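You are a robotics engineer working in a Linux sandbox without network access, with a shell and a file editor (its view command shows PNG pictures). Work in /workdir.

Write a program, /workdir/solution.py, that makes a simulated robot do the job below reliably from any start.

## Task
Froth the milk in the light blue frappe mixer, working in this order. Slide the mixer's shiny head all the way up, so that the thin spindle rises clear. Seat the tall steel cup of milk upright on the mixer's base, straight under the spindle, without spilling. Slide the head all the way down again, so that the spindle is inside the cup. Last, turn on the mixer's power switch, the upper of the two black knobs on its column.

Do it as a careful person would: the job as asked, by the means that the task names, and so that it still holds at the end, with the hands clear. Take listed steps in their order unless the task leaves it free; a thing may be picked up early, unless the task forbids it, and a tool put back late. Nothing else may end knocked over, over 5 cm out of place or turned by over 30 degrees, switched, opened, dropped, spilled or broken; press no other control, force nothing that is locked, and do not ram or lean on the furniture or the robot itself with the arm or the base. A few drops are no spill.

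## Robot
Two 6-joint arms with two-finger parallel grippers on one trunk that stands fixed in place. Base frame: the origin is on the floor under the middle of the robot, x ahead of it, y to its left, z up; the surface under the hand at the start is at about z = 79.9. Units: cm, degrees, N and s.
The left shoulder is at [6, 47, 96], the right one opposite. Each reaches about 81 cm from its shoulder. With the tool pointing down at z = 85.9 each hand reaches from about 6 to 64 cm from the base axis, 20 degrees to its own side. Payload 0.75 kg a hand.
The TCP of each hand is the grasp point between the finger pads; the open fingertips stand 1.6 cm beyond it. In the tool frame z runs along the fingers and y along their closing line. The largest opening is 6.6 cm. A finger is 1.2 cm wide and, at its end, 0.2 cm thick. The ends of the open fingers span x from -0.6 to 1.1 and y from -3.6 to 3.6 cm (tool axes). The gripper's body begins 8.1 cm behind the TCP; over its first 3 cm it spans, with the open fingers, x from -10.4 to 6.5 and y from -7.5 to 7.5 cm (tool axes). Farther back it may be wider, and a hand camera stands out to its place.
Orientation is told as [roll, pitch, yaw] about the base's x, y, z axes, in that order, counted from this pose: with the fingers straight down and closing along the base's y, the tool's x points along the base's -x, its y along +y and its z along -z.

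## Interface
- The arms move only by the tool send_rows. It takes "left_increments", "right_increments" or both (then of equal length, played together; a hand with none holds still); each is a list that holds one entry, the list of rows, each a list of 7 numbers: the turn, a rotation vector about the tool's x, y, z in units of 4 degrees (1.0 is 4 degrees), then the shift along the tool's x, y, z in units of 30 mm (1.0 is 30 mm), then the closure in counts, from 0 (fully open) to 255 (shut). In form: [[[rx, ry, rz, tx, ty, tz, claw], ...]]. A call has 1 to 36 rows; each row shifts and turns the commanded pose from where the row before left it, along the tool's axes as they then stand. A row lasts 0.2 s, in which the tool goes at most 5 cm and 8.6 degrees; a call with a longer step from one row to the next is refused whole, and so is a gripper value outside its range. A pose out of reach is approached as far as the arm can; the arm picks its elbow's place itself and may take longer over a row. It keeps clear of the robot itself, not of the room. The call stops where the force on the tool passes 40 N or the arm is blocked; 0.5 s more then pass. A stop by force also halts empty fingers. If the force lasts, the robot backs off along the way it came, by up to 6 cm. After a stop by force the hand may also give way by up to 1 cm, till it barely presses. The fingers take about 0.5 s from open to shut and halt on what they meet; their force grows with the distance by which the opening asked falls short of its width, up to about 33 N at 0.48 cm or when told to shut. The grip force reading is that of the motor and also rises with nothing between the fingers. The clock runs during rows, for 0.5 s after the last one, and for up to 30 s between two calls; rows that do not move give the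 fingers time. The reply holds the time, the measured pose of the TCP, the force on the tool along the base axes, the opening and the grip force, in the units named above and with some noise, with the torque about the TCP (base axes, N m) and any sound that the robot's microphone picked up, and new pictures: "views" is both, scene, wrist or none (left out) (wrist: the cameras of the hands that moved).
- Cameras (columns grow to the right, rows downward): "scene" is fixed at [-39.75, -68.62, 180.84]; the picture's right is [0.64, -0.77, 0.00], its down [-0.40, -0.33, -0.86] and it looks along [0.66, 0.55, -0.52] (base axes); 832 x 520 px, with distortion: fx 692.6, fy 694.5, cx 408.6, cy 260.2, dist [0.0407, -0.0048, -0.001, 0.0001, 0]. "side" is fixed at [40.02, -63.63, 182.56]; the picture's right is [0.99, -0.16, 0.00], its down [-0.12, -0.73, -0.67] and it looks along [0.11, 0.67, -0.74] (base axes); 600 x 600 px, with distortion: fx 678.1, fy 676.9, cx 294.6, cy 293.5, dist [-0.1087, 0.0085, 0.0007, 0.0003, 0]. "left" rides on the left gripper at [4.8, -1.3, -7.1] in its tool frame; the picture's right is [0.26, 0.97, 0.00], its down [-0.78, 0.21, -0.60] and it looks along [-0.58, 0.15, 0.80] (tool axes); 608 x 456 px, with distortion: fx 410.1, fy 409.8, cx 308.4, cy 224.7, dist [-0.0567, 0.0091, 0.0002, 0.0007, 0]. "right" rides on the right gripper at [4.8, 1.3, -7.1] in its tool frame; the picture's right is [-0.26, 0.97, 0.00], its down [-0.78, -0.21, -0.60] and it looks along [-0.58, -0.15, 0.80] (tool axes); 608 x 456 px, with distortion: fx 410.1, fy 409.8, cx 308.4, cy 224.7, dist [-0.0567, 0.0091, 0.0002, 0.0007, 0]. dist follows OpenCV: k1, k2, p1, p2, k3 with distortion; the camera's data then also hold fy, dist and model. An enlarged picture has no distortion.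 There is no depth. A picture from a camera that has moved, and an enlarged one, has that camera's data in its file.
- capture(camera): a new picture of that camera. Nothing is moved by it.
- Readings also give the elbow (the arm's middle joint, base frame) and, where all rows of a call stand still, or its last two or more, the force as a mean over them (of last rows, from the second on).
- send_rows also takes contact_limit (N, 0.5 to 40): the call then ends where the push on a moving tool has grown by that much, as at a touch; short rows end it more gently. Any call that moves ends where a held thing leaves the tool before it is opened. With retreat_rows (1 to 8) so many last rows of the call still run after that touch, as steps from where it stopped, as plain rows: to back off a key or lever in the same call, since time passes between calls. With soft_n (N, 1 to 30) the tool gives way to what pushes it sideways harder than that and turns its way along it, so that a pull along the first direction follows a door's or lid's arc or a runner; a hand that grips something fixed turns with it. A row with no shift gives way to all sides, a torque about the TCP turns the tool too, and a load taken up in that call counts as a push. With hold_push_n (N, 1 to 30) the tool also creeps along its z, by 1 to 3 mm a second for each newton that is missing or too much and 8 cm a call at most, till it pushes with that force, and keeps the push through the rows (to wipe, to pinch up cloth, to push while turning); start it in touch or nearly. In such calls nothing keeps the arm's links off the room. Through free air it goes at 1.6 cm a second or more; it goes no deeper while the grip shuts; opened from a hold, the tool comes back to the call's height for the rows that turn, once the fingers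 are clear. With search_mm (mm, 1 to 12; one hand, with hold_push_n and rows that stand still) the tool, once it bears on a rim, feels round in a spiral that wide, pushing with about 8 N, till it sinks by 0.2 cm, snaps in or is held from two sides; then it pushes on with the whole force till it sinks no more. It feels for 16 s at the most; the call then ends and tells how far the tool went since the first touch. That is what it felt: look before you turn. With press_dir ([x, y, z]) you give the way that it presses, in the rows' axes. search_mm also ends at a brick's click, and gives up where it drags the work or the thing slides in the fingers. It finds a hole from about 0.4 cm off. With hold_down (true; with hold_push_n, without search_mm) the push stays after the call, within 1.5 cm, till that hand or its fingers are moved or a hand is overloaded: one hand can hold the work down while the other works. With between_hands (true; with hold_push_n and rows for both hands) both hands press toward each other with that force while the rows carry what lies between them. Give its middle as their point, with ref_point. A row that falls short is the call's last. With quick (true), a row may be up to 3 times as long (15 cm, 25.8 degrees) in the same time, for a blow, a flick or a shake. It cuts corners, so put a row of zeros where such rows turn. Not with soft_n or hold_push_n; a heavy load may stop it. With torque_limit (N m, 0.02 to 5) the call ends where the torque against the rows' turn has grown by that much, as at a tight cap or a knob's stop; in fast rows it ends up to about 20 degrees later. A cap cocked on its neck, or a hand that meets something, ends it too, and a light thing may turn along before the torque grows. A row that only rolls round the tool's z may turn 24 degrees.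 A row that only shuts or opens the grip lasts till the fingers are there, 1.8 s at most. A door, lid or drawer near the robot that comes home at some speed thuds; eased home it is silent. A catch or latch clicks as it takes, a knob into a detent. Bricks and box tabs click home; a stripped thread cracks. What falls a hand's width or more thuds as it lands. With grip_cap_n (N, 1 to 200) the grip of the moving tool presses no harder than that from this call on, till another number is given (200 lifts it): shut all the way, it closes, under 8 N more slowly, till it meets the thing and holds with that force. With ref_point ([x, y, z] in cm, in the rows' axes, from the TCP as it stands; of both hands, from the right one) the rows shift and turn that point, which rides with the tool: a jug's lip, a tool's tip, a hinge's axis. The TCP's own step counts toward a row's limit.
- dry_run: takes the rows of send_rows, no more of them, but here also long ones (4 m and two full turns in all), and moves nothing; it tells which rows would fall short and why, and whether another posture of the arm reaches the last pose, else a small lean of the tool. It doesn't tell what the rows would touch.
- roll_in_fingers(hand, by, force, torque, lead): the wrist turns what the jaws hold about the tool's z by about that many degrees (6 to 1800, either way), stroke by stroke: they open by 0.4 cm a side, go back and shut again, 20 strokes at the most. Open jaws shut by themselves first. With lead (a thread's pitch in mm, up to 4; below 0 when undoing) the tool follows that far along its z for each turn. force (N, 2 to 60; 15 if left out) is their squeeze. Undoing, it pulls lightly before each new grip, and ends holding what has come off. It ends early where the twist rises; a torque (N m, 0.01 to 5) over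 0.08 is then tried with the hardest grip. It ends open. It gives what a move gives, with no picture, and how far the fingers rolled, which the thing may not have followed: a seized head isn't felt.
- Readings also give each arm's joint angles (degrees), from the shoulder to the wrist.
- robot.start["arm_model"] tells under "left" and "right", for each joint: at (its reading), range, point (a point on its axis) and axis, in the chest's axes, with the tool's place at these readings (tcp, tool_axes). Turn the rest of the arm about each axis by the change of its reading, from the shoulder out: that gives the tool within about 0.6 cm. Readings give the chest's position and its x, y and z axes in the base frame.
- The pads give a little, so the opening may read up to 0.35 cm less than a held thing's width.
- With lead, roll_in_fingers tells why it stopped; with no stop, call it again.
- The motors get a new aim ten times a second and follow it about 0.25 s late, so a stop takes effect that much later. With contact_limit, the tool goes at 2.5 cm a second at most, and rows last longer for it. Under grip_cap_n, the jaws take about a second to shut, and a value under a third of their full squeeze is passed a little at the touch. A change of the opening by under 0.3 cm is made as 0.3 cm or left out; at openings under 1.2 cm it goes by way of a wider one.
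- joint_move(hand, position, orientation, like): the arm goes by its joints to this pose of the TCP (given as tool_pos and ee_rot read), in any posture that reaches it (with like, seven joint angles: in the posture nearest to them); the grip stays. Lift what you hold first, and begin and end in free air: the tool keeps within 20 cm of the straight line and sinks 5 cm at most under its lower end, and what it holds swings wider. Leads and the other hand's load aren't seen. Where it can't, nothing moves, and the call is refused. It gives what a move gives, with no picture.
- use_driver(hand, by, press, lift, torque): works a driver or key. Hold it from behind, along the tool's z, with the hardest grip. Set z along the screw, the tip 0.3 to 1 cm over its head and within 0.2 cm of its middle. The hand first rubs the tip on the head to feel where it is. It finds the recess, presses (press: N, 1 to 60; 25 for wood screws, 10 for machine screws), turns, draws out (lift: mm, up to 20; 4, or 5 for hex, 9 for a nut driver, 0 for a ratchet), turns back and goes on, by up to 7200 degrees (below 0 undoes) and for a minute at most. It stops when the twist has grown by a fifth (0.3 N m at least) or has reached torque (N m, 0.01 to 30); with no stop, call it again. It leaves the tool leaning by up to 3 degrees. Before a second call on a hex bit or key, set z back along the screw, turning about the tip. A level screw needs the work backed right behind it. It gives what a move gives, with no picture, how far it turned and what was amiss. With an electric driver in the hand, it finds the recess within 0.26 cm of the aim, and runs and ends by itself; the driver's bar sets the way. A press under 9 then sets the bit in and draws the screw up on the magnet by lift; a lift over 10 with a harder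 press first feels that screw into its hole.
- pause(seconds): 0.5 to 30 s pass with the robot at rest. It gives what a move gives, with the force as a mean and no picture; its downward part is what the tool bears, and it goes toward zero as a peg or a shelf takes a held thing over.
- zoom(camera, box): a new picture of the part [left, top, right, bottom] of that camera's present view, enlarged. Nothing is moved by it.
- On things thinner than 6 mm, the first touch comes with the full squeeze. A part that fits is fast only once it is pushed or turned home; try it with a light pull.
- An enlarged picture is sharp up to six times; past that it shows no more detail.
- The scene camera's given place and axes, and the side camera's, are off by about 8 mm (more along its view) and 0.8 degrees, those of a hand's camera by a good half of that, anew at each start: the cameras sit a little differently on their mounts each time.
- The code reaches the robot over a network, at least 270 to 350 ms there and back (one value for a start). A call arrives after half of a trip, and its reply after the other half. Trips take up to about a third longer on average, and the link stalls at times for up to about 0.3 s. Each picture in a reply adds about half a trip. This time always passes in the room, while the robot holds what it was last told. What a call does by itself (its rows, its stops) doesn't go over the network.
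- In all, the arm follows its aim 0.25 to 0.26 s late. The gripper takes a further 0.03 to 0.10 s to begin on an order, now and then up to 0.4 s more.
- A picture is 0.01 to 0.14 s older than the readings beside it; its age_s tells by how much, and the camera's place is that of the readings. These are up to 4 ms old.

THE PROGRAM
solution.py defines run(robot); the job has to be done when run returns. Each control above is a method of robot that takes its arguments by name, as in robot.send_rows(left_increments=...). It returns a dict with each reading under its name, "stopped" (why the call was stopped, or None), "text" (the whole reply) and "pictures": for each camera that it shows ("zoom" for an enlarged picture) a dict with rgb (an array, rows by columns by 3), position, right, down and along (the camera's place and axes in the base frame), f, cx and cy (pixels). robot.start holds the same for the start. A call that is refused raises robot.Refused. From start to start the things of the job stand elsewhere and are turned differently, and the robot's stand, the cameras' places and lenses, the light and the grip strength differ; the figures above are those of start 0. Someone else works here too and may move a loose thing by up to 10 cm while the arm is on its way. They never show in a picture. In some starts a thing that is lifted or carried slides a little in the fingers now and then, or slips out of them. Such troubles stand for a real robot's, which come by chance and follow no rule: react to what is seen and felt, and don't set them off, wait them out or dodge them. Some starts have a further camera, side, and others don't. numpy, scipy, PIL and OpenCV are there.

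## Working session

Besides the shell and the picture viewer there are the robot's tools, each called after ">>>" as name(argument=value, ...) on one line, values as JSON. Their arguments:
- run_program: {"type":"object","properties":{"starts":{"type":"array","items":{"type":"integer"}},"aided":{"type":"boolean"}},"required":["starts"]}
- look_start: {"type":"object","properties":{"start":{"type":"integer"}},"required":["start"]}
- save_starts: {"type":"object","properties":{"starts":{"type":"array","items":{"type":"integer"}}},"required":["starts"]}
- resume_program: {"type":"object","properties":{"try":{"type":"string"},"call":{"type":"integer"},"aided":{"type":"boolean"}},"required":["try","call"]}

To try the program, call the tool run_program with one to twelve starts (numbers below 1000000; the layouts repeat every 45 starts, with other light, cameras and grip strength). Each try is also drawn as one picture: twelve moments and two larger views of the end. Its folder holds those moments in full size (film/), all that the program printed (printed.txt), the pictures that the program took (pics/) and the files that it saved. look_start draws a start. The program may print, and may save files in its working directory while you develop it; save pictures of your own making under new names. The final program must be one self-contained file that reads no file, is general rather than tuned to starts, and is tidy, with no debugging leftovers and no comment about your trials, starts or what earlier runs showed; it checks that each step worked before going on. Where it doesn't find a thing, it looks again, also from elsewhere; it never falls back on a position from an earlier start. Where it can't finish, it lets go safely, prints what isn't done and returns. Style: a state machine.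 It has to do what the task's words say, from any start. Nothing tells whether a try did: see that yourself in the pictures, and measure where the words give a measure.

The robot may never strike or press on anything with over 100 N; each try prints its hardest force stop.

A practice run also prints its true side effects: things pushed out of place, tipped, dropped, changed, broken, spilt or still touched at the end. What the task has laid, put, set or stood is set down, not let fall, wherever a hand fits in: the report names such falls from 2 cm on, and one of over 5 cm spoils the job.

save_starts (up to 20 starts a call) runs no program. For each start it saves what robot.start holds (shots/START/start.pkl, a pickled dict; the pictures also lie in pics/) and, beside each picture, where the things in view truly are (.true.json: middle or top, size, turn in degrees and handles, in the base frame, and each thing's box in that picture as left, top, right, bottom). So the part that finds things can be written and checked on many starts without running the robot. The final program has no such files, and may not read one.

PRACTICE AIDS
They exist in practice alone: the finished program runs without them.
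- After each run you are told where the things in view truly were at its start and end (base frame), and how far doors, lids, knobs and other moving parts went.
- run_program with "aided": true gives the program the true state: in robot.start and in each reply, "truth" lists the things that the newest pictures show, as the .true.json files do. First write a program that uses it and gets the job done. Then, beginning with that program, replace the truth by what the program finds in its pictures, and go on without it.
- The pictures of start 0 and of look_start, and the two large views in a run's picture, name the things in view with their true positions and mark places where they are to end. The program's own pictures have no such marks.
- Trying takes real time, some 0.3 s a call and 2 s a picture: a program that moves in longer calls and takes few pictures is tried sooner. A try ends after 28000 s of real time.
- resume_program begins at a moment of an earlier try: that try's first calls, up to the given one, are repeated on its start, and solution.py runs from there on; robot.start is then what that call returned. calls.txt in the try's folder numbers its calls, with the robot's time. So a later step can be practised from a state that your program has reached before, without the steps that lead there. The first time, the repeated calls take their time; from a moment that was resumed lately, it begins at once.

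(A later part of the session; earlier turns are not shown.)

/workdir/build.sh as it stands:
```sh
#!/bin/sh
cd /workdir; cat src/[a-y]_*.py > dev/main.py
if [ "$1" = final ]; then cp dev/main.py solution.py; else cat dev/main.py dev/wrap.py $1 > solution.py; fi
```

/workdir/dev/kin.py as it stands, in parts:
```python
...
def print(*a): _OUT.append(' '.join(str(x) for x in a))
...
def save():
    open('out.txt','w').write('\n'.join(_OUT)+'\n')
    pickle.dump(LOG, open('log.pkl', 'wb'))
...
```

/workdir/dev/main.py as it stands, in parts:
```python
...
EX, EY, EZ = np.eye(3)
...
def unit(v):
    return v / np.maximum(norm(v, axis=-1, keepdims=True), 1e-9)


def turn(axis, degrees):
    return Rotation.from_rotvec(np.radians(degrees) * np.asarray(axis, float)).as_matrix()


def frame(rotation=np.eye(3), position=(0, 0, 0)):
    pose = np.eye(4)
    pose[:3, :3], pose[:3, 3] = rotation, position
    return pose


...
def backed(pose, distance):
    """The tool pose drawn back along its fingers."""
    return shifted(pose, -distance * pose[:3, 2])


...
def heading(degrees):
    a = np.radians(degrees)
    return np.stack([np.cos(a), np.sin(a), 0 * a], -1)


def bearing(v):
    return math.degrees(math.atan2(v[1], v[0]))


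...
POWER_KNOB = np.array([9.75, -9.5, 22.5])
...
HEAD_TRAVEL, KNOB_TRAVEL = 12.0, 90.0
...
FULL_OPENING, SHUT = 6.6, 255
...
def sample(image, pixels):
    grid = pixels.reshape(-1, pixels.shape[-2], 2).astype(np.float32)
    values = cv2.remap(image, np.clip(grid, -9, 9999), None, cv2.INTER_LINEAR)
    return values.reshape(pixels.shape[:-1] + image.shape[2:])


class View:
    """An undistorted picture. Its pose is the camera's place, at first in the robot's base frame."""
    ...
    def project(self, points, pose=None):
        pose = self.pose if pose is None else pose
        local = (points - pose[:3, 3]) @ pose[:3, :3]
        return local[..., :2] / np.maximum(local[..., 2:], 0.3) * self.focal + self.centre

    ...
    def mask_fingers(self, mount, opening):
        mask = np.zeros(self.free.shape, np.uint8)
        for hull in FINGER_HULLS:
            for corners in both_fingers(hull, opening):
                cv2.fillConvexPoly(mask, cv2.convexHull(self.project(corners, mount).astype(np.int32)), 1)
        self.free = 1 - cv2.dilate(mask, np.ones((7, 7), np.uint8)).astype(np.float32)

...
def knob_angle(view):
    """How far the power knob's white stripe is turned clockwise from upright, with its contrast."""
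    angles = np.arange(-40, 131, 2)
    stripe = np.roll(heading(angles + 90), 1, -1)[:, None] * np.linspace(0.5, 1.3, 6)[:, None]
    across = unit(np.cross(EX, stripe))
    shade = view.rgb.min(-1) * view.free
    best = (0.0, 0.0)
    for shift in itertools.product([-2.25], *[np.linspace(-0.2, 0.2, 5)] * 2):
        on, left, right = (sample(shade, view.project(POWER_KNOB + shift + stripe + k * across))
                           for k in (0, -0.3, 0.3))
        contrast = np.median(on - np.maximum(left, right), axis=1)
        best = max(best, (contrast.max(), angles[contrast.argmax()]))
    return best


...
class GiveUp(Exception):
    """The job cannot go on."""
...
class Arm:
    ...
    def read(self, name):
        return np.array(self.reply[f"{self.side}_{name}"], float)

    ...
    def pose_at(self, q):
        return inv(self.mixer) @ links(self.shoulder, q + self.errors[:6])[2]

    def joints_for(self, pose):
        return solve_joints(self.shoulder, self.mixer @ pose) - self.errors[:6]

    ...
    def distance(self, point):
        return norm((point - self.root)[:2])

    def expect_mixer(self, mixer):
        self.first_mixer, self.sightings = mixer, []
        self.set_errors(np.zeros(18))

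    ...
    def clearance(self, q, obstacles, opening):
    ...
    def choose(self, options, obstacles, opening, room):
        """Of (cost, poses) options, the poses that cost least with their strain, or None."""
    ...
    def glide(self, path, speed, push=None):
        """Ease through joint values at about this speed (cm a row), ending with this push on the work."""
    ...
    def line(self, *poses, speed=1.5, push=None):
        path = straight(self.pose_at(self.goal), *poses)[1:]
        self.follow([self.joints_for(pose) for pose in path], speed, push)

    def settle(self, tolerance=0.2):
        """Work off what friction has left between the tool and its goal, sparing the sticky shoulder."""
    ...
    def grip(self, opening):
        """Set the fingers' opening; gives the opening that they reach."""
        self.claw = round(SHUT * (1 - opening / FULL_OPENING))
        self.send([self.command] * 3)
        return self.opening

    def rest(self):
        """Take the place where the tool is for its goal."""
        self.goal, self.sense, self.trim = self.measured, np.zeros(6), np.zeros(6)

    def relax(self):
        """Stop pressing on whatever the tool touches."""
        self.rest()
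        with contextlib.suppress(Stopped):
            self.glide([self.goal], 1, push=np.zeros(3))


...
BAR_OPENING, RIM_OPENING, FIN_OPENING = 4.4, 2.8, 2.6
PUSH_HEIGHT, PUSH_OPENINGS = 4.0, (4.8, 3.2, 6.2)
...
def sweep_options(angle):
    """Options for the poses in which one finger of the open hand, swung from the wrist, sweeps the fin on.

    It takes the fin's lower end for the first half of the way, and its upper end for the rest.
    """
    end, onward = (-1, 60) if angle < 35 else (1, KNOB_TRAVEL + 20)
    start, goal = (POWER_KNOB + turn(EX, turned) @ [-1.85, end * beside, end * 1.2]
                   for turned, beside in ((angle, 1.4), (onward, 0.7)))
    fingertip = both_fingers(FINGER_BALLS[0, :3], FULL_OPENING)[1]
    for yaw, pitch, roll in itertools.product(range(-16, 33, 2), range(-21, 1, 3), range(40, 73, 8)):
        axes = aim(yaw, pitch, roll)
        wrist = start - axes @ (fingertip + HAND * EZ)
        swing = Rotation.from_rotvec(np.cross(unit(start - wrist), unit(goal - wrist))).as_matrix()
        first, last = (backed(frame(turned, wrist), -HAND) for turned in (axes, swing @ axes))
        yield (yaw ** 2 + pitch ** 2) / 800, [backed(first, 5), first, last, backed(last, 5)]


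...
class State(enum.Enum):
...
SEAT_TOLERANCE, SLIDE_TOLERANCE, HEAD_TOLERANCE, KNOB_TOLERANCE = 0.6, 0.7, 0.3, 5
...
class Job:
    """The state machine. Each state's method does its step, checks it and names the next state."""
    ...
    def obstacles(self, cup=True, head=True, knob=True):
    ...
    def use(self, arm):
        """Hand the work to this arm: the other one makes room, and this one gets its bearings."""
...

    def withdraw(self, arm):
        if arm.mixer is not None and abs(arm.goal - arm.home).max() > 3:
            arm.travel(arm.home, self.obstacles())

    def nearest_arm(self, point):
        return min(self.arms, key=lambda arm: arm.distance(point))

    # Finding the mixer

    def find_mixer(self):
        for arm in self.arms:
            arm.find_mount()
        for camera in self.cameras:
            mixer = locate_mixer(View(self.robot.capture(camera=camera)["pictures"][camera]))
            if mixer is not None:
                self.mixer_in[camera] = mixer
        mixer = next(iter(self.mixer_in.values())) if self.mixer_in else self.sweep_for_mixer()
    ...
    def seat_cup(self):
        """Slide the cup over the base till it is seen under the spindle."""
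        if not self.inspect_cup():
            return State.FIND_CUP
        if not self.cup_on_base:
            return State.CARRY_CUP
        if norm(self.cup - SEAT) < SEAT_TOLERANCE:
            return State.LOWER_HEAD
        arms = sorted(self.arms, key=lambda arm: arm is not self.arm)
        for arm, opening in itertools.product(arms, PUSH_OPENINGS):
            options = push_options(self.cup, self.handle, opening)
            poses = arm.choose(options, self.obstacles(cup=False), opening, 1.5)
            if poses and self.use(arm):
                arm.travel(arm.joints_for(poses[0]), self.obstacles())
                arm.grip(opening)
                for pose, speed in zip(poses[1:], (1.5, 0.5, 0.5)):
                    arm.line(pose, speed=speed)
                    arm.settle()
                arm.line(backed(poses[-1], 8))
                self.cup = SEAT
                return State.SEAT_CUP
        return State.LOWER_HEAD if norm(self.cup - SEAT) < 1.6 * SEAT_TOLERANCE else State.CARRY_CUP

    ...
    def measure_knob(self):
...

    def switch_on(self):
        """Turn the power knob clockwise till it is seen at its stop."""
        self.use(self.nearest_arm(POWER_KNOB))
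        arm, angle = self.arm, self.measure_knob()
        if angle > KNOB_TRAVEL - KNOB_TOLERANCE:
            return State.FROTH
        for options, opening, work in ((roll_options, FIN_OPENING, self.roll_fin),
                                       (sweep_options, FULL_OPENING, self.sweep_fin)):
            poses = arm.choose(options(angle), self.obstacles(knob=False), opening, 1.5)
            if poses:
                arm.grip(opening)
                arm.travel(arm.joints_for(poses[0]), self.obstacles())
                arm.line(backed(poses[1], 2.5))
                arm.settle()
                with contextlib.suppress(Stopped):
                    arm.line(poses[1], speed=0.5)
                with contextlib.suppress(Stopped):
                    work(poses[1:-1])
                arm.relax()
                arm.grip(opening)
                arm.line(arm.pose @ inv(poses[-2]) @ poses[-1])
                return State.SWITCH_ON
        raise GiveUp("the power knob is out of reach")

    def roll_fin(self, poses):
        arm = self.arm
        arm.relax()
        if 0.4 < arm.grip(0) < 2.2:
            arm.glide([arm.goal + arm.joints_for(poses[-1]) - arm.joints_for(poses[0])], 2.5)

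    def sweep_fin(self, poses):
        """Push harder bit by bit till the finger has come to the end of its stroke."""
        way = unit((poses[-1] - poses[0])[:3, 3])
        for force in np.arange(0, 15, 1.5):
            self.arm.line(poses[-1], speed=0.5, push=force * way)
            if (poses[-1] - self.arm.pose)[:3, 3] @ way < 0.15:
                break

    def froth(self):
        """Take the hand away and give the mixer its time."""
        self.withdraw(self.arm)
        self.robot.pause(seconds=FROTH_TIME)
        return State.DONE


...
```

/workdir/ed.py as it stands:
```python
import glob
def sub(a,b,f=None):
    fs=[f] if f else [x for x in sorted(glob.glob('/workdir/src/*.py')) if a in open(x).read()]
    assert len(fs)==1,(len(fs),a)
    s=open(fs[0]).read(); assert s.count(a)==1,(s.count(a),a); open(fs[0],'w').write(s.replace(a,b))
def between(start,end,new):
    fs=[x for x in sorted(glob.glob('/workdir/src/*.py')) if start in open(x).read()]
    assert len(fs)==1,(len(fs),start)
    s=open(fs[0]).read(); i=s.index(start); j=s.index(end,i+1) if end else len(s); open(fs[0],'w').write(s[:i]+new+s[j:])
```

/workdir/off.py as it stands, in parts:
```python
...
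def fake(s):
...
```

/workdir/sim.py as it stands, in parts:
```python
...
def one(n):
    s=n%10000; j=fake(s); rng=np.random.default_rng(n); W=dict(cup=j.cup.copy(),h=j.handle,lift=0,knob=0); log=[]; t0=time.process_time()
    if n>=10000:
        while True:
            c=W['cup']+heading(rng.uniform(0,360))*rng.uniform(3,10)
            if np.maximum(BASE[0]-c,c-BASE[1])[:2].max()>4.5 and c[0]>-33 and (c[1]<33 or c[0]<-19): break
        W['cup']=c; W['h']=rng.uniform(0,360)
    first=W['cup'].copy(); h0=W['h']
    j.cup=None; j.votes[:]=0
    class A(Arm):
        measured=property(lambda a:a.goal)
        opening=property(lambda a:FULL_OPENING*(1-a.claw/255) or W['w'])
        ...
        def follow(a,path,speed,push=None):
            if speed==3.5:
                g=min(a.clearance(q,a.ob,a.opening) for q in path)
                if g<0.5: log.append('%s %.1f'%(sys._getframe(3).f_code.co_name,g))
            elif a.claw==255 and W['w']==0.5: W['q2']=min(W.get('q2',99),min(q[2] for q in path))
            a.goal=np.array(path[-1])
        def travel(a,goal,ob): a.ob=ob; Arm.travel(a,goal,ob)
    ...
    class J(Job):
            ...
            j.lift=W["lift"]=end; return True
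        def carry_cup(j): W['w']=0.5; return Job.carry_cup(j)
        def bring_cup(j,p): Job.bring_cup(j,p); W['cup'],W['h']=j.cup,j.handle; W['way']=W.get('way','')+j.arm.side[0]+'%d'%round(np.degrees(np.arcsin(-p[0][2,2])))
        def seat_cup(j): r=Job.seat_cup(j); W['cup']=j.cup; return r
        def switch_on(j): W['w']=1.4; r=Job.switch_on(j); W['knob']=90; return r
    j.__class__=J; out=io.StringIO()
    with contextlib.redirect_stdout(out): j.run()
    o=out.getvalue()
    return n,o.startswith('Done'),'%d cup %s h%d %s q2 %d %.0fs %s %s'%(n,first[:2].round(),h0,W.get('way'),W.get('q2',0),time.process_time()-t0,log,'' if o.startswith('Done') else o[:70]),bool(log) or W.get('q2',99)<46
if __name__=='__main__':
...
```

>>> run_program(starts=[1008,63,153], aided=true)

```text
start 1008: the program ran to its end; ended at 96 s after 46 calls; force stops 1, the hardest at 40 N; side effects: none; picture: runs/041_start1008/film.png
truly, at the start (base frame, cm): mixer head middle [64.3, 20.3, 107.6], slid to 12.0 (shut 0.0, open 12.0); tall mixer cup middle [65.5, 37.1, 86.5], turned 135.0 degrees; mixer cup stand top [63.4, 20.2, 83.8], turned -83.0 degrees; power switch of the frappe mixer middle [73.3, 11.8, 106.2], turned to 0.0 degrees (shut 0.0, open 90.0); juicer cover middle [45.3, 74.2, 118.2], turned to 0.0 degrees (shut 0.0, open 95.0); sparkling water key middle [58.1, -23.7, 115.2], slid to -0.0 (shut 0.0, open 0.4); power switch of the cream whipper middle [63.1, -53.8, 100.8], turned to 90.0 degrees (shut 0.0, open 90.0); cream key middle [65.3, -66.7, 109.2], slid to -0.0 (shut 0.0, open 0.4); still water key middle [56.9, -13.8, 115.2], slid to -0.0 (shut 0.0, open 0.4); cream well lid middle [72.2, -59.3, 122.3], turned to -0.0 degrees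 (shut 0.0, open 88.0)
truly, at the end (base frame, cm): mixer head middle [64.3, 20.3, 107.6], slid to 12.0 (shut 0.0, open 12.0); tall mixer cup middle [65.5, 37.1, 86.5], turned 135.0 degrees; mixer cup stand top [63.4, 20.2, 83.8], turned -83.0 degrees; power switch of the frappe mixer middle [73.3, 11.8, 106.2], turned to 89.4 degrees (shut 0.0, open 90.0); juicer cover middle [45.3, 74.2, 118.2], turned to 0.0 degrees (shut 0.0, open 95.0); sparkling water key middle [58.1, -23.7, 115.2], slid to -0.0 (shut 0.0, open 0.4); power switch of the cream whipper middle [63.1, -53.8, 100.8], turned to 90.0 degrees (shut 0.0, open 90.0); cream key middle [65.3, -66.7, 109.2], slid to -0.0 (shut 0.0, open 0.4); still water key middle [56.9, -13.8, 115.2], slid to -0.0 (shut 0.0, open 0.4); cream well lid middle [72.2, -59.3, 122.3], turned to -0.0 degrees (shut 0.0, open 88.0)
truly, parts that move: mixer head slides from 0 (shut) to 120 (open) mm: 120 at the start, 120 to 120 on the way, 120 at the end; power switch of the frappe mixer turns from 0 (shut) to 90 (open) degrees: 0 at the start, 0 to 90 on the way, 89.4 at the end; juicer cover turns from 0 (shut) to 95 (open) degrees: 0 at the start, 0 to 0 on the way, 0 at the end; sparkling water key slides from 0 (shut) to 4 (open) mm: -0 at the start, -0 to -0 on the way, -0 at the end; power switch of the cream whipper turns from 0 (shut) to 90 (open) degrees: 90 at the start, 90 to 90 on the way, 90 at the end; cream key slides from 0 (shut) to 4 (open) mm: -0 at the start, -0 to -0 on the way, -0 at the end; still water key slides from 0 (shut) to 4 (open) mm: -0 at the start, -0 to -0 on the way, -0 at the end; cream well lid turns from 0 (shut) to 88 (open) degrees: -0 at the start, -0 to -0 on the way, -0 at the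 end
[0, 0, 0, 0, 0, 0, 0, 0, 0] stops 1

start 63: the program ran to its end; ended at 128 s after 62 calls; force stops 0; side effects: none; picture: runs/041_start63/film.png
truly, at the start (base frame, cm): mixer head middle [64.3, 20.3, 107.5], slid to 12.0 (shut 0.0, open 12.0); tall mixer cup middle [65.5, 37.1, 86.3], turned 135.0 degrees; mixer cup stand top [63.4, 20.2, 83.6], turned -83.0 degrees; power switch of the frappe mixer middle [73.3, 11.8, 106.1], turned to 0.0 degrees (shut 0.0, open 90.0); power switch of the orange juicer middle [46.2, 60.4, 132.6], turned to 90.0 degrees (shut 0.0, open 90.0); juicer cover middle [45.3, 74.2, 118.1], turned to 0.0 degrees (shut 0.0, open 95.0); right squeezing drum middle [56.0, 68.7, 119.6], turned to -0.0 degrees (shut 0.0, open 360.0); sparkling water key middle [58.1, -23.7, 115.1], slid to -0.0 (shut 0.0, open 0.4); power switch of the cream whipper middle [63.1, -53.8, 100.6], turned to 90.0 degrees (shut 0.0, open 90.0); cream key middle [65.3, -66.7, 109.1], slid to -0.0 (shut 0.0, open 0.4); still water key middle [56.9, -13.8, 115.1], slid to -0.0 (shut 0.0, open 0.4); cream well lid middle [72.2, -59.3, 122.1], turned to -0.0 degrees (shut 0.0, open 88.0)
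truly, at the end (base frame, cm): mixer head middle [64.3, 20.3, 107.5], slid to 12.0 (shut 0.0, open 12.0); tall mixer cup middle [65.5, 37.1, 86.3], turned 135.0 degrees; mixer cup stand top [63.4, 20.2, 83.6], turned -83.0 degrees; power switch of the frappe mixer middle [73.3, 11.8, 106.1], turned to 90.0 degrees (shut 0.0, open 90.0); power switch of the orange juicer middle [46.2, 60.4, 132.6], turned to 90.0 degrees (shut 0.0, open 90.0); juicer cover middle [45.3, 74.2, 118.1], turned to 0.0 degrees (shut 0.0, open 95.0); right squeezing drum middle [56.0, 68.7, 119.6], turned to -0.0 degrees (shut 0.0, open 360.0); sparkling water key middle [58.1, -23.7, 115.1], slid to -0.0 (shut 0.0, open 0.4); power switch of the cream whipper middle [63.1, -53.8, 100.6], turned to 90.0 degrees (shut 0.0, open 90.0); cream key middle [65.3, -66.7, 109.1], slid to -0.0 (shut 0.0, open 0.4); still water key middle [56.9, -13.8, 115.1], slid to -0.0 (shut 0.0, open 0.4); cream well lid middle [72.2, -59.3, 122.1], turned to -0.0 degrees (shut 0.0, open 88.0)
truly, parts that move: mixer head slides from 0 (shut) to 120 (open) mm: 120 at the start, 120 to 120 on the way, 120 at the end; power switch of the frappe mixer turns from 0 (shut) to 90 (open) degrees: 0 at the start, 0 to 90 on the way, 90 at the end; power switch of the orange juicer turns from 0 (shut) to 90 (open) degrees: 90 at the start, 90 to 90 on the way, 90 at the end; juicer cover turns from 0 (shut) to 95 (open) degrees: 0 at the start, 0 to 0 on the way, 0 at the end; right squeezing drum turns from 0 (shut) to 360 (open) degrees: -0 at the start, -0 to -0 on the way, -0 at the end; sparkling water key slides from 0 (shut) to 4 (open) mm: -0 at the start, -0 to -0 on the way, -0 at the end; power switch of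 the cream whipper turns from 0 (shut) to 90 (open) degrees: 90 at the start, 90 to 90 on the way, 90 at the end; cream key slides from 0 (shut) to 4 (open) mm: -0 at the start, -0 to -0 on the way, -0 at the end
[0, 0, 0, 0, 0, 0, 0, 0, 0] stops 0

start 153: the program ran to its end; ended at 158 s after 77 calls; force stops 1, the hardest at 40 N; side effects: none; picture: runs/041_start153/film.png
truly, at the start (base frame, cm): mixer head middle [64.3, 20.3, 107.4], slid to 12.0 (shut 0.0, open 12.0); tall mixer cup middle [65.5, 37.1, 86.3], turned 135.0 degrees; mixer cup stand top [63.4, 20.2, 83.6], turned -83.0 degrees; power switch of the frappe mixer middle [73.3, 11.8, 106.0], turned to 0.0 degrees (shut 0.0, open 90.0); power switch of the orange juicer middle [46.2, 60.4, 132.6], turned to 90.0 degrees (shut 0.0, open 90.0); juicer cover middle [45.3, 74.2, 118.0], turned to 0.0 degrees (shut 0.0, open 95.0); juicer start key middle [45.6, 71.5, 132.6], slid to -0.0 (shut 0.0, open 0.4); sparkling water key middle [58.1, -23.7, 115.0], slid to -0.0 (shut 0.0, open 0.4); power switch of the cream whipper middle [63.1, -53.8, 100.6], turned to 90.0 degrees (shut 0.0, open 90.0); still water key middle [56.9, -13.8, 115.0], slid to -0.0 (shut 0.0, open 0.4); left squeezing drum middle [54.3, 82.6, 119.6], turned to -0.0 degrees (shut 0.0, open 360.0); cream well lid middle [72.2, -59.3, 122.1], turned to -0.0 degrees (shut 0.0, open 88.0)
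truly, at the end (base frame, cm): mixer head middle [64.3, 20.3, 107.4], slid to 12.0 (shut 0.0, open 12.0); tall mixer cup middle [65.5, 37.1, 86.3], turned 135.0 degrees; mixer cup stand top [63.4, 20.2, 83.6], turned -83.0 degrees; power switch of the frappe mixer middle [73.3, 11.8, 106.0], turned to 90.0 degrees (shut 0.0, open 90.0); power switch of the orange juicer middle [46.2, 60.4, 132.6], turned to 90.0 degrees (shut 0.0, open 90.0); juicer cover middle [45.3, 74.2, 118.0], turned to 0.0 degrees (shut 0.0, open 95.0); juicer start key middle [45.6, 71.5, 132.6], slid to -0.0 (shut 0.0, open 0.4); sparkling water key middle [58.1, -23.7, 115.0], slid to -0.0 (shut 0.0, open 0.4); power switch of the cream whipper middle [63.1, -53.8, 100.6], turned to 90.0 degrees (shut 0.0, open 90.0); still water key middle [56.9, -13.8, 115.0], slid to -0.0 (shut 0.0, open 0.4); left squeezing drum middle [54.3, 82.6, 119.6], turned to -0.0 degrees (shut 0.0, open 360.0); cream well lid middle [72.2, -59.3, 122.1], turned to -0.0 degrees (shut 0.0, open 88.0)
truly, parts that move: mixer head slides from 0 (shut) to 120 (open) mm: 120 at the start, 120 to 120 on the way, 120 at the end; power switch of the frappe mixer turns from 0 (shut) to 90 (open) degrees: 0 at the start, 0 to 90 on the way, 90 at the end; power switch of the orange juicer turns from 0 (shut) to 90 (open) degrees: 90 at the start, 90 to 90 on the way, 90 at the end; juicer cover turns from 0 (shut) to 95 (open) degrees: 0 at the start, 0 to 0 on the way, 0 at the end; juicer start key slides from 0 (shut) to 4 (open) mm: -0 at the start, -0 to -0 on the way, -0 at the end; sparkling water key slides from 0 (shut) to 4 (open) mm: -0 at the start, -0 to -0 on the way, -0 at the end; power switch of the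 cream whipper turns from 0 (shut) to 90 (open) degrees: 90 at the start, 90 to 90 on the way, 90 at the end; still water key slides from 0 (shut) to 4 (open) mm: -0 at the start, -0 to -0 on the way, -0 at the end
[0, 0, 0, 0, 0, 0, 0, 0, 0] stops 1
```

```bash
cd /workdir && for s in 1008 63 153; do echo == $s; sed 's/ C\[[^]]*\] t[^ ]* h[-0-9]*//; s/ H0.0//; s/ H-0.0//; s/ q \[[^]]*\]//' runs/041_start$s/out.txt | grep -E "sweep_fin|line<switch|knob" | cut -c1-100; done;  python3 - <<'E'
from PIL import Image
import glob
m=Image.new('RGB',(1500,375))
for k,s in enumerate((1008,63,153)):
    m.paste(Image.open(sorted(glob.glob('runs/041_start%d/pics/*left.png'%s))[-1]).resize((500,375)),(k*500,0))
m.save('v/m.png')
E
```

```text
== 1008
knob 158 0
30.9 l line<switch_on [4. -12. 18.4] e [-0. 0.1 -0.1] F [-21 16 2] w 6.59 K0.0
35.1 l line<switch_on [6.4 -12.5 18.3] e [-0.1 0. -0.1] F [-25 17 2] w 6.59 K0.0
37.8 l line<sweep_fin [5.9 -12.1 18.5] e [-0.9 -1.5 0. ] F [1 -4 2] w 6.54 K0.9
39.5 l line<sweep_fin [5.8 -12.1 18.4] e [-0.9 -1.5 -0. ] F [-1 -5 4] w 6.54 K1.3
41.2 l line<sweep_fin [5.8 -12.1 18.4] e [-0.9 -1.5 -0. ] F [-7 -1 2] w 6.54 K1.3
42.8 l line<sweep_fin [5.8 -12. 18.4] e [-0.9 -1.4 -0.1] F [-4 -4 3] w 6.57 K2.2
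44.4 l line<sweep_fin [5.9 -11.8 18.3] e [-0.9 -1.2 -0.1] F [-26 12 2] w 6.52 K11.9
46.1 l line<sweep_fin [6. -11.4 18. ] e [-0.7 -0.8 -0.4] F [8 -17 1] w 6.57 K33.6
47.8 l line<sweep_fin [6.7 -10.4 17.9] e [-0.1 0.2 -0.5] F [-12 -1 -1] w 6.54 K65.8
53.2 l line<switch_on [1.9 -9.5 17.1] e [-0. 0.1 -0.1] F [21 -18 -5] w 6.59 K66.4
knob 136 66
70.7 l line<switch_on [4.9 -11.3 20.4] e [0. 0.1 -0.2] F [-24 18 3] w 6.59 K66.4
75.1 l line<switch_on [7.3 -11.7 21.1] e [-0. 0.1 -0.1] F [-26 18 3] w 6.59 K66.4
77.6 l line<sweep_fin [7.5 -12.1 20.3] e [0.1 0.5 0.5] F [-27 14 4] w 6.59 K75.9
79.0 l line<sweep_fin [7.5 -12.2 20.3] e [0. 0. 0.] F [-4 2 1] w 6.59 K90.0 stopped in row 4 (left h
84.8 l line<switch_on [3. -10.7 19.2] e [0.3 0.4 -0.2] F [23 -17 -7] w 6.59 K89.4
knob 136 90
== 63
knob 156 2
32.8 l line<switch_on [4.1 -12.2 18.6] e [0.1 0. 0.2] F [-21 16 2] w 6.59 K0.0
44.1 l line<switch_on [6.4 -12.7 18.6] e [-0.1 -0.2 0.2] F [-23 18 3] w 6.59 K0.0
46.8 l line<sweep_fin [6.2 -11.5 18.1] e [-0.5 -0.8 -0.3] F [-16 9 2] w 6.57 K52.3
48.7 l line<sweep_fin [6.3 -11.4 18.1] e [-0.5 -0.7 -0.3] F [-27 18 1] w 6.57 K57.5
50.4 l line<sweep_fin [6.3 -11.4 18.2] e [-0.4 -0.7 -0.3] F [-1 -7 0] w 6.57 K58.3
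52.0 l line<sweep_fin [6.5 -11.1 18. ] e [-0.2 -0.4 -0.4] F [-24 13 0] w 6.57 K65.1
53.7 l line<sweep_fin [6.5 -11.1 18.1] e [-0.2 -0.4 -0.4] F [-28 16 1] w 6.54 K65.1
55.4 l line<sweep_fin [6.5 -11.1 18.1] e [-0.2 -0.4 -0.4] F [-12 1 1] w 6.54 K65.2
57.1 l line<sweep_fin [6.5 -11. 18. ] e [-0.2 -0.4 -0.4] F [-32 16 -1] w 6.52 K65.3
58.8 l line<sweep_fin [6.5 -11. 18. ] e [-0.2 -0.3 -0.4] F [-4 -6 1] w 6.5 K65.4
60.5 l line<sweep_fin [6.5 -11. 18. ] e [-0.2 -0.3 -0.4] F [6 -16 0] w 6.52 K65.6
62.2 l line<sweep_fin [6.5 -10.9 18. ] e [-0.2 -0.3 -0.4] F [-24 4 0] w 6.5 K66.9
68.0 l line<switch_on [1.7 -10.8 17.7] e [0.2 0. -0.4] F [22 -19 -5] w 6.59 K66.8
knob 142 68
85.6 l line<switch_on [5. -11.6 20.4] e [0.1 -0.2 -0.2] F [-23 18 1] w 6.59 K66.8
92.0 l line<switch_on [7.3 -11.9 21.1] e [0.1 -0.1 -0. ] F [1 -2 2] w 6.59 K66.8
94.5 l line<sweep_fin [7.5 -12.4 20.1] e [0.1 0.2 0.2] F [-13 7 2] w 6.59 K90.0
96.2 l line<sweep_fin [7.5 -12.5 20.1] e [0.1 0.1 0.3] F [3 -3 5] w 6.59 K90.0
98.0 l line<sweep_fin [7.6 -12.5 20.1] e [0.1 0.1 0.2] F [8 -6 4] w 6.59 K90.0
99.7 l line<sweep_fin [7.6 -12.5 20.1] e [0.1 0.1 0.2] F [-22 17 7] w 6.59 K90.0
101.4 l line<sweep_fin [7.6 -12.5 20.1] e [0.1 0.1 0.2] F [7 -5 7] w 6.59 K90.0
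103.2 l line<sweep_fin [7.6 -12.5 20.1] e [0.2 0.1 0.2] F [14 -9 7] w 6.59 K90.0
104.9 l line<sweep_fin [7.6 -12.5 20. ] e [0.2 0.1 0.2] F [18 -11 10] w 6.59 K90.0
106.7 l line<sweep_fin [7.6 -12.5 20. ] e [0.2 0.1 0.2] F [-1 1 11] w 6.59 K90.0
108.3 l line<sweep_fin [7.6 -12.5 20. ] e [0.2 0.1 0.2] F [-11 7 11] w 6.61 K90.0
110.1 l line<sweep_fin [7.6 -12.5 20. ] e [0.2 0.1 0.2] F [0 1 13] w 6.61 K90.0
115.9 l line<switch_on [3.1 -11.6 19.1] e [0.4 0.2 -0.3] F [22 -19 -6] w 6.59 K90.0
knob 143 92
== 153
knob 168 2
32.0 l line<switch_on [4. -12.4 18.5] e [-0. -0.2 0.1] F [-16 13 3] w 6.6 K0.0
36.2 l line<switch_on [6.6 -12.8 18.4] e [0. -0.2 0. ] F [-17 12 4] w 6.6 K0.0
38.8 l line<sweep_fin [6.1 -11.7 18.2] e [-0.6 -1.1 -0.2] F [-14 7 2] w 6.55 K41.4
40.4 l line<sweep_fin [6.1 -11.6 18.3] e [-0.6 -0.9 -0.2] F [-28 18 1] w 6.55 K48.2
42.1 l line<sweep_fin [6.1 -11.6 18.3] e [-0.6 -0.9 -0.2] F [-11 -1 2] w 6.55 K48.4
43.9 l line<sweep_fin [6.4 -11.2 18.3] e [-0.3 -0.5 -0.2] F [-2 -5 1] w 6.54 K65.1
45.6 l line<sweep_fin [6.5 -11.1 18.2] e [-0.2 -0.4 -0.3] F [-30 17 1] w 6.53 K65.4
47.2 l line<sweep_fin [6.9 -10.5 17.7] e [0.2 0.1 -0.7] F [-19 10 0] w 6.57 K66.0
52.5 l line<switch_on [2. -10.2 17.4] e [0.2 0.3 -0.4] F [22 -20 -4] w 6.6 K66.8
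knob 139 66
69.9 l line<switch_on [4.4 -11.8 20.9] e [0. 0.1 -0.4] F [-23 18 1] w 6.6 K66.8
77.5 l line<switch_on [6.7 -12.3 21.7] e [-0.2 -0.1 0.1] F [-24 17 2] w 6.6 K66.8
80.0 l line<sweep_fin [6.8 -12.9 20.6] e [-0. 0. 0.4] F [-16 11 3] w 6.6 K90.0
81.7 l line<sweep_fin [6.8 -13. 20.6] e [-0. -0. 0.4] F [-21 16 6] w 6.6 K90.0
83.3 l line<sweep_fin [6.9 -13. 20.6] e [0. -0. 0.4] F [-14 12 7] w 6.6 K90.0
84.9 l line<sweep_fin [6.9 -13. 20.5] e [0. -0.1 0.4] F [-19 17 7] w 6.6 K90.0
86.5 l line<sweep_fin [6.9 -13. 20.5] e [0.1 -0. 0.3] F [16 -13 7] w 6.6 K90.0
88.2 l line<sweep_fin [6.9 -13. 20.5] e [0.1 -0. 0.3] F [-6 4 8] w 6.6 K90.0
89.8 l line<sweep_fin [6.9 -13. 20.5] e [0.1 -0. 0.3] F [-14 16 10] w 6.6 K90.0
91.4 l line<sweep_fin [6.9 -13. 20.5] e [0.1 -0.1 0.3] F [2 0 11] w 6.6 K90.0
93.0 l line<sweep_fin [6.9 -13. 20.5] e [0. -0.1 0.3] F [1 2 12] w 6.6 K90.0
94.7 l line<sweep_fin [6.9 -13. 20.5] e [0. -0.1 0.3] F [-15 15 14] w 6.6 K90.0
100.3 l line<switch_on [2.1 -12.1 19.9] e [0.1 0.2 -0.4] F [23 -19 -4] w 6.6 K90.0
knob 138 82
117.5 l line<switch_on [4.2 -12.1 21. ] e [0.1 0.1 -0.3] F [-22 18 1] w 6.6 K90.0
123.5 l line<switch_on [6.7 -12.5 21.4] e [0. 0. -0.] F [-25 17 2] w 6.6 K90.0
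125.7 l line<sweep_fin [6.8 -12.7 20.5] e [0.2 0.2 0.4] F [7 -8 3] w 6.6 K90.0
127.3 l line<sweep_fin [6.8 -12.7 20.5] e [0.2 0.2 0.4] F [-12 8 3] w 6.6 K90.0
129.0 l line<sweep_fin [6.8 -12.8 20.6] e [0.2 0.2 0.4] F [-5 3 7] w 6.6 K90.0
130.6 l line<sweep_fin [6.8 -12.7 20.6] e [0.2 0.2 0.4] F [-7 3 7] w 6.6 K90.0
132.2 l line<sweep_fin [6.8 -12.8 20.6] e [0.2 0.1 0.4] F [-8 6 9] w 6.6 K90.0
133.9 l line<sweep_fin [6.8 -12.8 20.5] e [0.2 0.1 0.4] F [-8 7 9] w 6.6 K90.0
135.5 l line<sweep_fin [6.8 -12.8 20.5] e [0.2 0.1 0.3] F [-9 8 11] w 6.6 K90.0
137.2 l line<sweep_fin [6.8 -12.8 20.5] e [0.2 0.1 0.3] F [13 -12 11] w 6.6 K90.0
138.8 l line<sweep_fin [6.8 -12.8 20.5] e [0.2 0.1 0.3] F [-3 4 12] w 6.6 K90.0
140.5 l line<sweep_fin [6.8 -12.8 20.5] e [0.2 0.1 0.3] F [-8 9 14] w 6.6 K90.0
146.2 l line<switch_on [2.1 -11.9 20.2] e [0.2 0.1 -0.3] F [23 -18 -4] w 6.6 K90.0
knob 146 88
```

View /workdir/v/m.png

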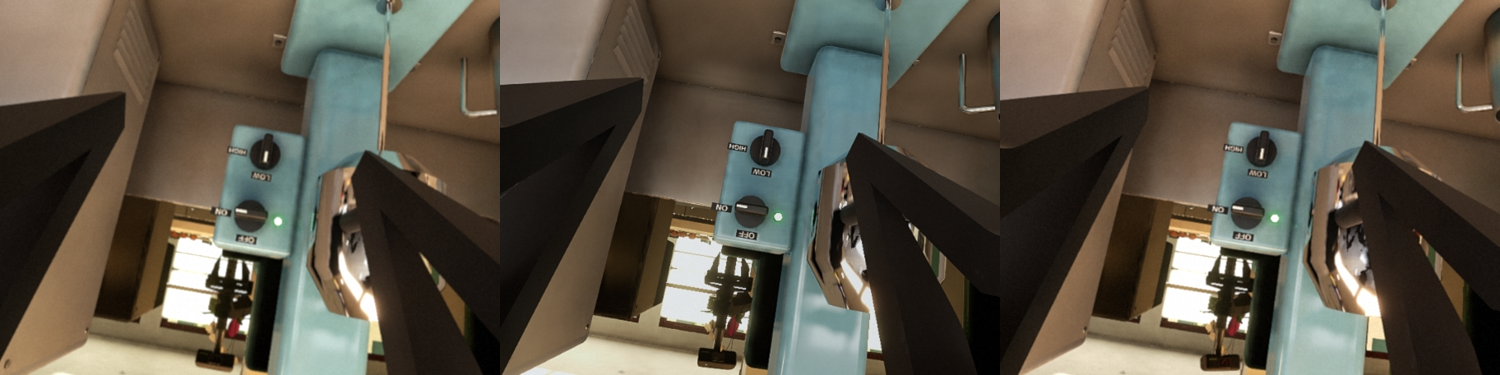

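```bash
cd /workdir && python3 - <<'E'
from ed import *
sub("(-1, 60) if angle < 35","(-1, 52) if angle < 35")
E
./build.sh; cat > kv.py <<'E'
from off import *
import re,os
if not os.path.exists('dev/knobs.pkl'):
    D=[]
    for d in sorted(glob.glob('runs/0[2-9]*/log.pkl')):
        d=os.path.dirname(d); lines=open(d+'/out.txt').read().split('\n'); K=None; want={}
        for l in lines:
            m=re.search(r' K(-?[\d.]+)',l)
            if m: K=float(m.group(1))
            if l.startswith('look'): n=int(l.split()[1])
            if l.startswith('knob') and K is not None: want[n]=K
        if not want: continue
        for e in pickle.load(open(d+'/log.pkl','rb')):
            if e.get('tag')=='view' and e.get('n') in want: D.append((d,want[e['n']],e))
    pickle.dump(D,open('dev/knobs.pkl','wb'))
D=pickle.load(open('dev/knobs.pkl','rb'))
def new(view):
    angles = np.arange(-40, 131, 2)
    stripe = np.roll(heading(angles + 90), 1, -1)[:, None] * np.linspace(0.5, 1.3, 6)[:, None]
    across = unit(np.cross(EX, stripe))
    shade = view.rgb.min(-1) * view.free
    best = (0.0, 0.0)
    for shift in itertools.product([-2.25], *[np.linspace(-0.2, 0.2, 11)] * 2):
        on, left, right = (sample(shade, view.project(POWER_KNOB + shift + stripe + k * across))
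                           for k in (0, -0.3, 0.3))
        contrast = np.mean(on - np.maximum(left, right), axis=1)
        best = max(best, (contrast.max(), angles[contrast.argmax()]))
    return best
R=[]
for d,K,e in D:
    v=View(e['pic']); v.mask_fingers(e['mount'],e['w']); v.pose=e['pose']
    a,b=knob_angle(v),new(v); R.append((K,a[0],a[1]-K,b[0],b[1]-K))
    if max(abs(R[-1][2]),abs(R[-1][4]))>4.1: print(d,np.array(R[-1]))
R=np.array(R); print(len(R),R.mean(0),R.std(0),R.min(0),R.max(0))
E
python3 kv.py
```

```text
runs/025_start1 [ 16.3  176.26  -4.3  173.23  -2.3 ]
runs/027_start19 [  0.   176.39  -8.   175.36   0.  ]
runs/027_start3 [  0.   150.28  -6.   148.95  -2.  ]
runs/031_start804 [  0.   153.56  -6.   153.01   0.  ]
runs/031_start804 [ 89.5  149.14   4.5  149.99  -1.5 ]
runs/041_start153 [ 90.   138.11  -8.   137.09   2.  ]
125 [ 41.6  161.93  -0.2  161.35  -0.09] [43.51 14.85  2.25 14.76  1.39] [  0.   128.47  -8.   126.94  -2.8 ] [ 90.   200.96   4.5  200.41   4.  ]
```

```bash
cd /workdir && python3 - <<'E'
from ed import *
sub("np.linspace(-0.2, 0.2, 5)] * 2","np.linspace(-0.2, 0.2, 11)] * 2")
sub("contrast = np.median(on - np.maximum(left, right), axis=1)","contrast = (on - np.maximum(left, right)).mean(1)")
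s=open('sim.py').read()
s=s.replace("    if n>=10000:\n","""    if n>=100000:
        while True:
            M=frame(turn(EZ,rng.uniform(-7,7)),[rng.uniform(60,72),rng.uniform(-40,40),rng.uniform(82,84)])
            for a in j.arms: a.expect_mixer(M)
            if min(norm(a.root-POWER_KNOB) for a in j.arms)<80.5 and min(a.distance(W['cup']) for a in j.arms)<72: break
        log.append('')
    where='M%s y%d '%(j.arm.mixer[:2,3].round(),bearing(j.arm.mixer[:,0])); log=[]
    if 100000>n>=10000:
""")
s=s.replace("r=Job.switch_on(j); W['knob']=90; return r","r=Job.switch_on(j); return r\n        def roll_fin(j,p): Job.roll_fin(j,p); W['knob']=90\n        def sweep_fin(j,p): Job.sweep_fin(j,p); W['knob']=90 if W['knob'] else 55; W['way']+='s'")
s=s.replace("'%d cup %s h%d","where+'%d cup %s h%d")
open('sim.py','w').write(s)
E
./build.sh; python3 - <<'E'
from off import *
print(sorted(round(min(norm(a.root-POWER_KNOB) for a in fake(s).arms),1) for s in [*range(45),542,514,562,520,567,525,526,63])[-12:])
E
time python3 sim.py "[63]+[100000+10000*k+s for k in range(3) for s in range(45)]"
```

```text
[np.float64(77.8), np.float64(78.0), np.float64(78.1), np.float64(78.2), np.float64(78.3), np.float64(78.6), np.float64(79.0), np.float64(79.1), np.float64(79.6), np.float64(80.0), np.float64(80.9), np.float64(81.0)]
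M[60. 11.] y-3 100012 cup [ 5. 25.] h177 l58s q2 69 2s [] Could not turn on the power: the power knob is out of reach. Not done:
M[64. 16.] y-2 100019 cup [-4. 23.] h72 l54ss q2 78 2s ['switch_on 0.1'] 
M[ 66. -22.] y3 100021 cup [-0. 15.] h195 r46 q2 44 1s [] 
M[66. 19.] y4 110004 cup [-14.  27.] h21 l58 q2 72 1s [] Could not turn on the power: the power knob is out of reach. Not done:
M[61. 10.] y-5 110018 cup [ 3. 18.] h309 l58 q2 62 1s [] Could not turn on the power: the power knob is out of reach. Not done:
M[65. -5.] y-2 110032 cup [-10.  34.] h291 l50r54 q2 55 2s ['look_at 0.4'] 
M[ 67. -32.] y-6 110038 cup [-10.  30.] h183 r42 q2 45 1s [] 
M[ 66. -11.] y6 120012 cup [ 5. 25.] h177 l42r54 q2 44 2s [] 
M[ 60. -10.] y6 120016 cup [-7. 15.] h108 l58r58 q2 63 1s ['look_at -1.4', 'withdraw -1.6'] 
M[60. 11.] y0 120018 cup [ 3. 18.] h309 l58 q2 72 1s [] Could not turn on the power: the power knob is out of reach. Not done:
M[63. 14.] y2 120033 cup [-6. 19.] h249 l58 q2 73 1s [] Could not turn on the power: the power knob is out of reach. Not done:
M[63. -5.] y-1 120043 cup [-29.  28.] h117 l58r54 q2 57 1s ['look_at 0.5'] 
131 of 136
real	1m34.644s
user	3m6.238s
sys	0m0.209s
```

```bash
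cd /workdir && python3 - <<'E'
from ed import *
between('''    def switch_on(self):''','''    def roll_fin(self, poses):''','''    def plan_switch(self, angle):
        """The arm for the knob, its poses, its opening and its way of turning: rolling, or else sweeping."""
        ways = (roll_options, FIN_OPENING, self.roll_fin), (sweep_options, FULL_OPENING, self.sweep_fin)
        for (options, opening, work), arm in itertools.product(ways, self.arms_in_turn()):
            poses = arm.choose(options(angle), self.obstacles(knob=False), opening, 1.5)
            if poses:
                return arm, poses, opening, work
        raise GiveUp("the power knob is out of reach")

    def switch_on(self):
        """Turn the power knob clockwise till it is seen at its stop."""
        angle = self.measure_knob()
        if angle > KNOB_TRAVEL - KNOB_TOLERANCE:
            return State.FROTH
        arm, poses, opening, work = self.plan_switch(angle)
        if arm is not self.arm:
            self.use(arm)
            return State.SWITCH_ON
        arm.grip(opening)
        arm.travel(arm.joints_for(poses[0]), self.obstacles())
        arm.line(backed(poses[1], 2.5))
        arm.settle()
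        with contextlib.suppress(Stopped):
            arm.line(poses[1], speed=0.5)
        with contextlib.suppress(Stopped):
            work(poses[1], poses[-2])
        arm.relax()
        arm.grip(opening)
        arm.line(arm.pose @ inv(poses[-2]) @ poses[-1])
        return State.SWITCH_ON

''')
between('''    def roll_fin(self, poses):''','''    def froth(self):''','''    def roll_fin(self, first, last):
        """Pinch the fin and roll the hand from where it has come to rest."""
        arm = self.arm
        arm.relax()
        if 0.4 < arm.grip(0) < 2.2:
            arm.glide([arm.goal + arm.joints_for(last) - arm.joints_for(first)], 2.5)

    def sweep_fin(self, first, last):
        """Push harder bit by bit till the finger has come to the end of its stroke."""
        way = unit((last - first)[:3, 3])
        for force in np.arange(0, 15, 1.5):
            self.arm.line(last, speed=0.5, push=force * way)
            if (last - self.arm.pose)[:3, 3] @ way < 0.2:
                break

''')
sub('''        arms = sorted(self.arms, key=lambda arm: arm is not self.arm)
        for arm, opening in itertools.product(arms, PUSH_OPENINGS):''','''        for arm, opening in itertools.product(self.arms_in_turn(), PUSH_OPENINGS):''')
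sub('''    # Finding the mixer
''','''    def arms_in_turn(self):
        return sorted(self.arms, key=lambda arm: arm is not self.arm)

    # Finding the mixer
''')
s=open('sim.py').read()
s=s.replace("(j,p): Job.roll_fin(j,p)","(j,*p): Job.roll_fin(j,*p)").replace("(j,p): Job.sweep_fin(j,p)","(j,*p): Job.sweep_fin(j,*p)")
s=s.replace("log.append('%s %.1f'%(sys._getframe(3).f_code.co_name,g))","k=np.argmin([a.clearance(q,a.ob,a.opening) for q in path]); log.append('%s<%s %.1f at %d/%d ob%d %s'%(sys._getframe(3).f_code.co_name,sys._getframe(4).f_code.co_name,g,k,len(path),np.argmin([a.clearance(path[k],o[None],a.opening) for o in a.ob]),a.pose_at(path[k])[:3,3].round()))")
open('sim.py','w').write(s)
E
./build.sh; python3 sim.py "[63,100012,100019,110004,110018,120018,120033,120016,120043,110032]" v
```

```text
M[63. 20.] y6 63 cup [ 3. 18.] h309 l58ss q2 77 2s [] 
M[60. 11.] y-3 100012 cup [ 5. 25.] h177 l58 q2 69 2s [] 
M[64. 16.] y-2 100019 cup [-4. 23.] h72 l54ss q2 78 2s ['switch_on<switch_on 0.1 at 40/41 ob13 [  2. -11.  21.]'] 
M[66. 19.] y4 110004 cup [-14.  27.] h21 l58 q2 72 1s [] Could not turn on the power: the power knob is out of reach. Not done:
M[61. 10.] y-5 110018 cup [ 3. 18.] h309 l58 q2 62 2s [] 
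M[60. 11.] y0 120018 cup [ 3. 18.] h309 l58 q2 72 3s [] 
M[63. 14.] y2 120033 cup [-6. 19.] h249 l58 q2 73 1s [] Could not turn on the power: the power knob is out of reach. Not done:
M[ 60. -10.] y6 120016 cup [-7. 15.] h108 l58r58 q2 63 1s ['look_at<use -1.4 at 0/62 ob2 [-24.  60.  32.]', 'withdraw<use -1.6 at 53/54 ob2 [-23.  60.  33.]'] 
M[63. -5.] y-1 120043 cup [-29.  28.] h117 l58r54 q2 57 1s ['look_at<measure_knob 0.5 at 1/17 ob3 [ -1. -13.  27.]'] 
M[65. -5.] y-2 110032 cup [-10.  34.] h291 l50r54 q2 55 2s ['look_at<measure_knob 0.4 at 1/17 ob3 [ -1. -13.  27.]'] 
8 of 10
```

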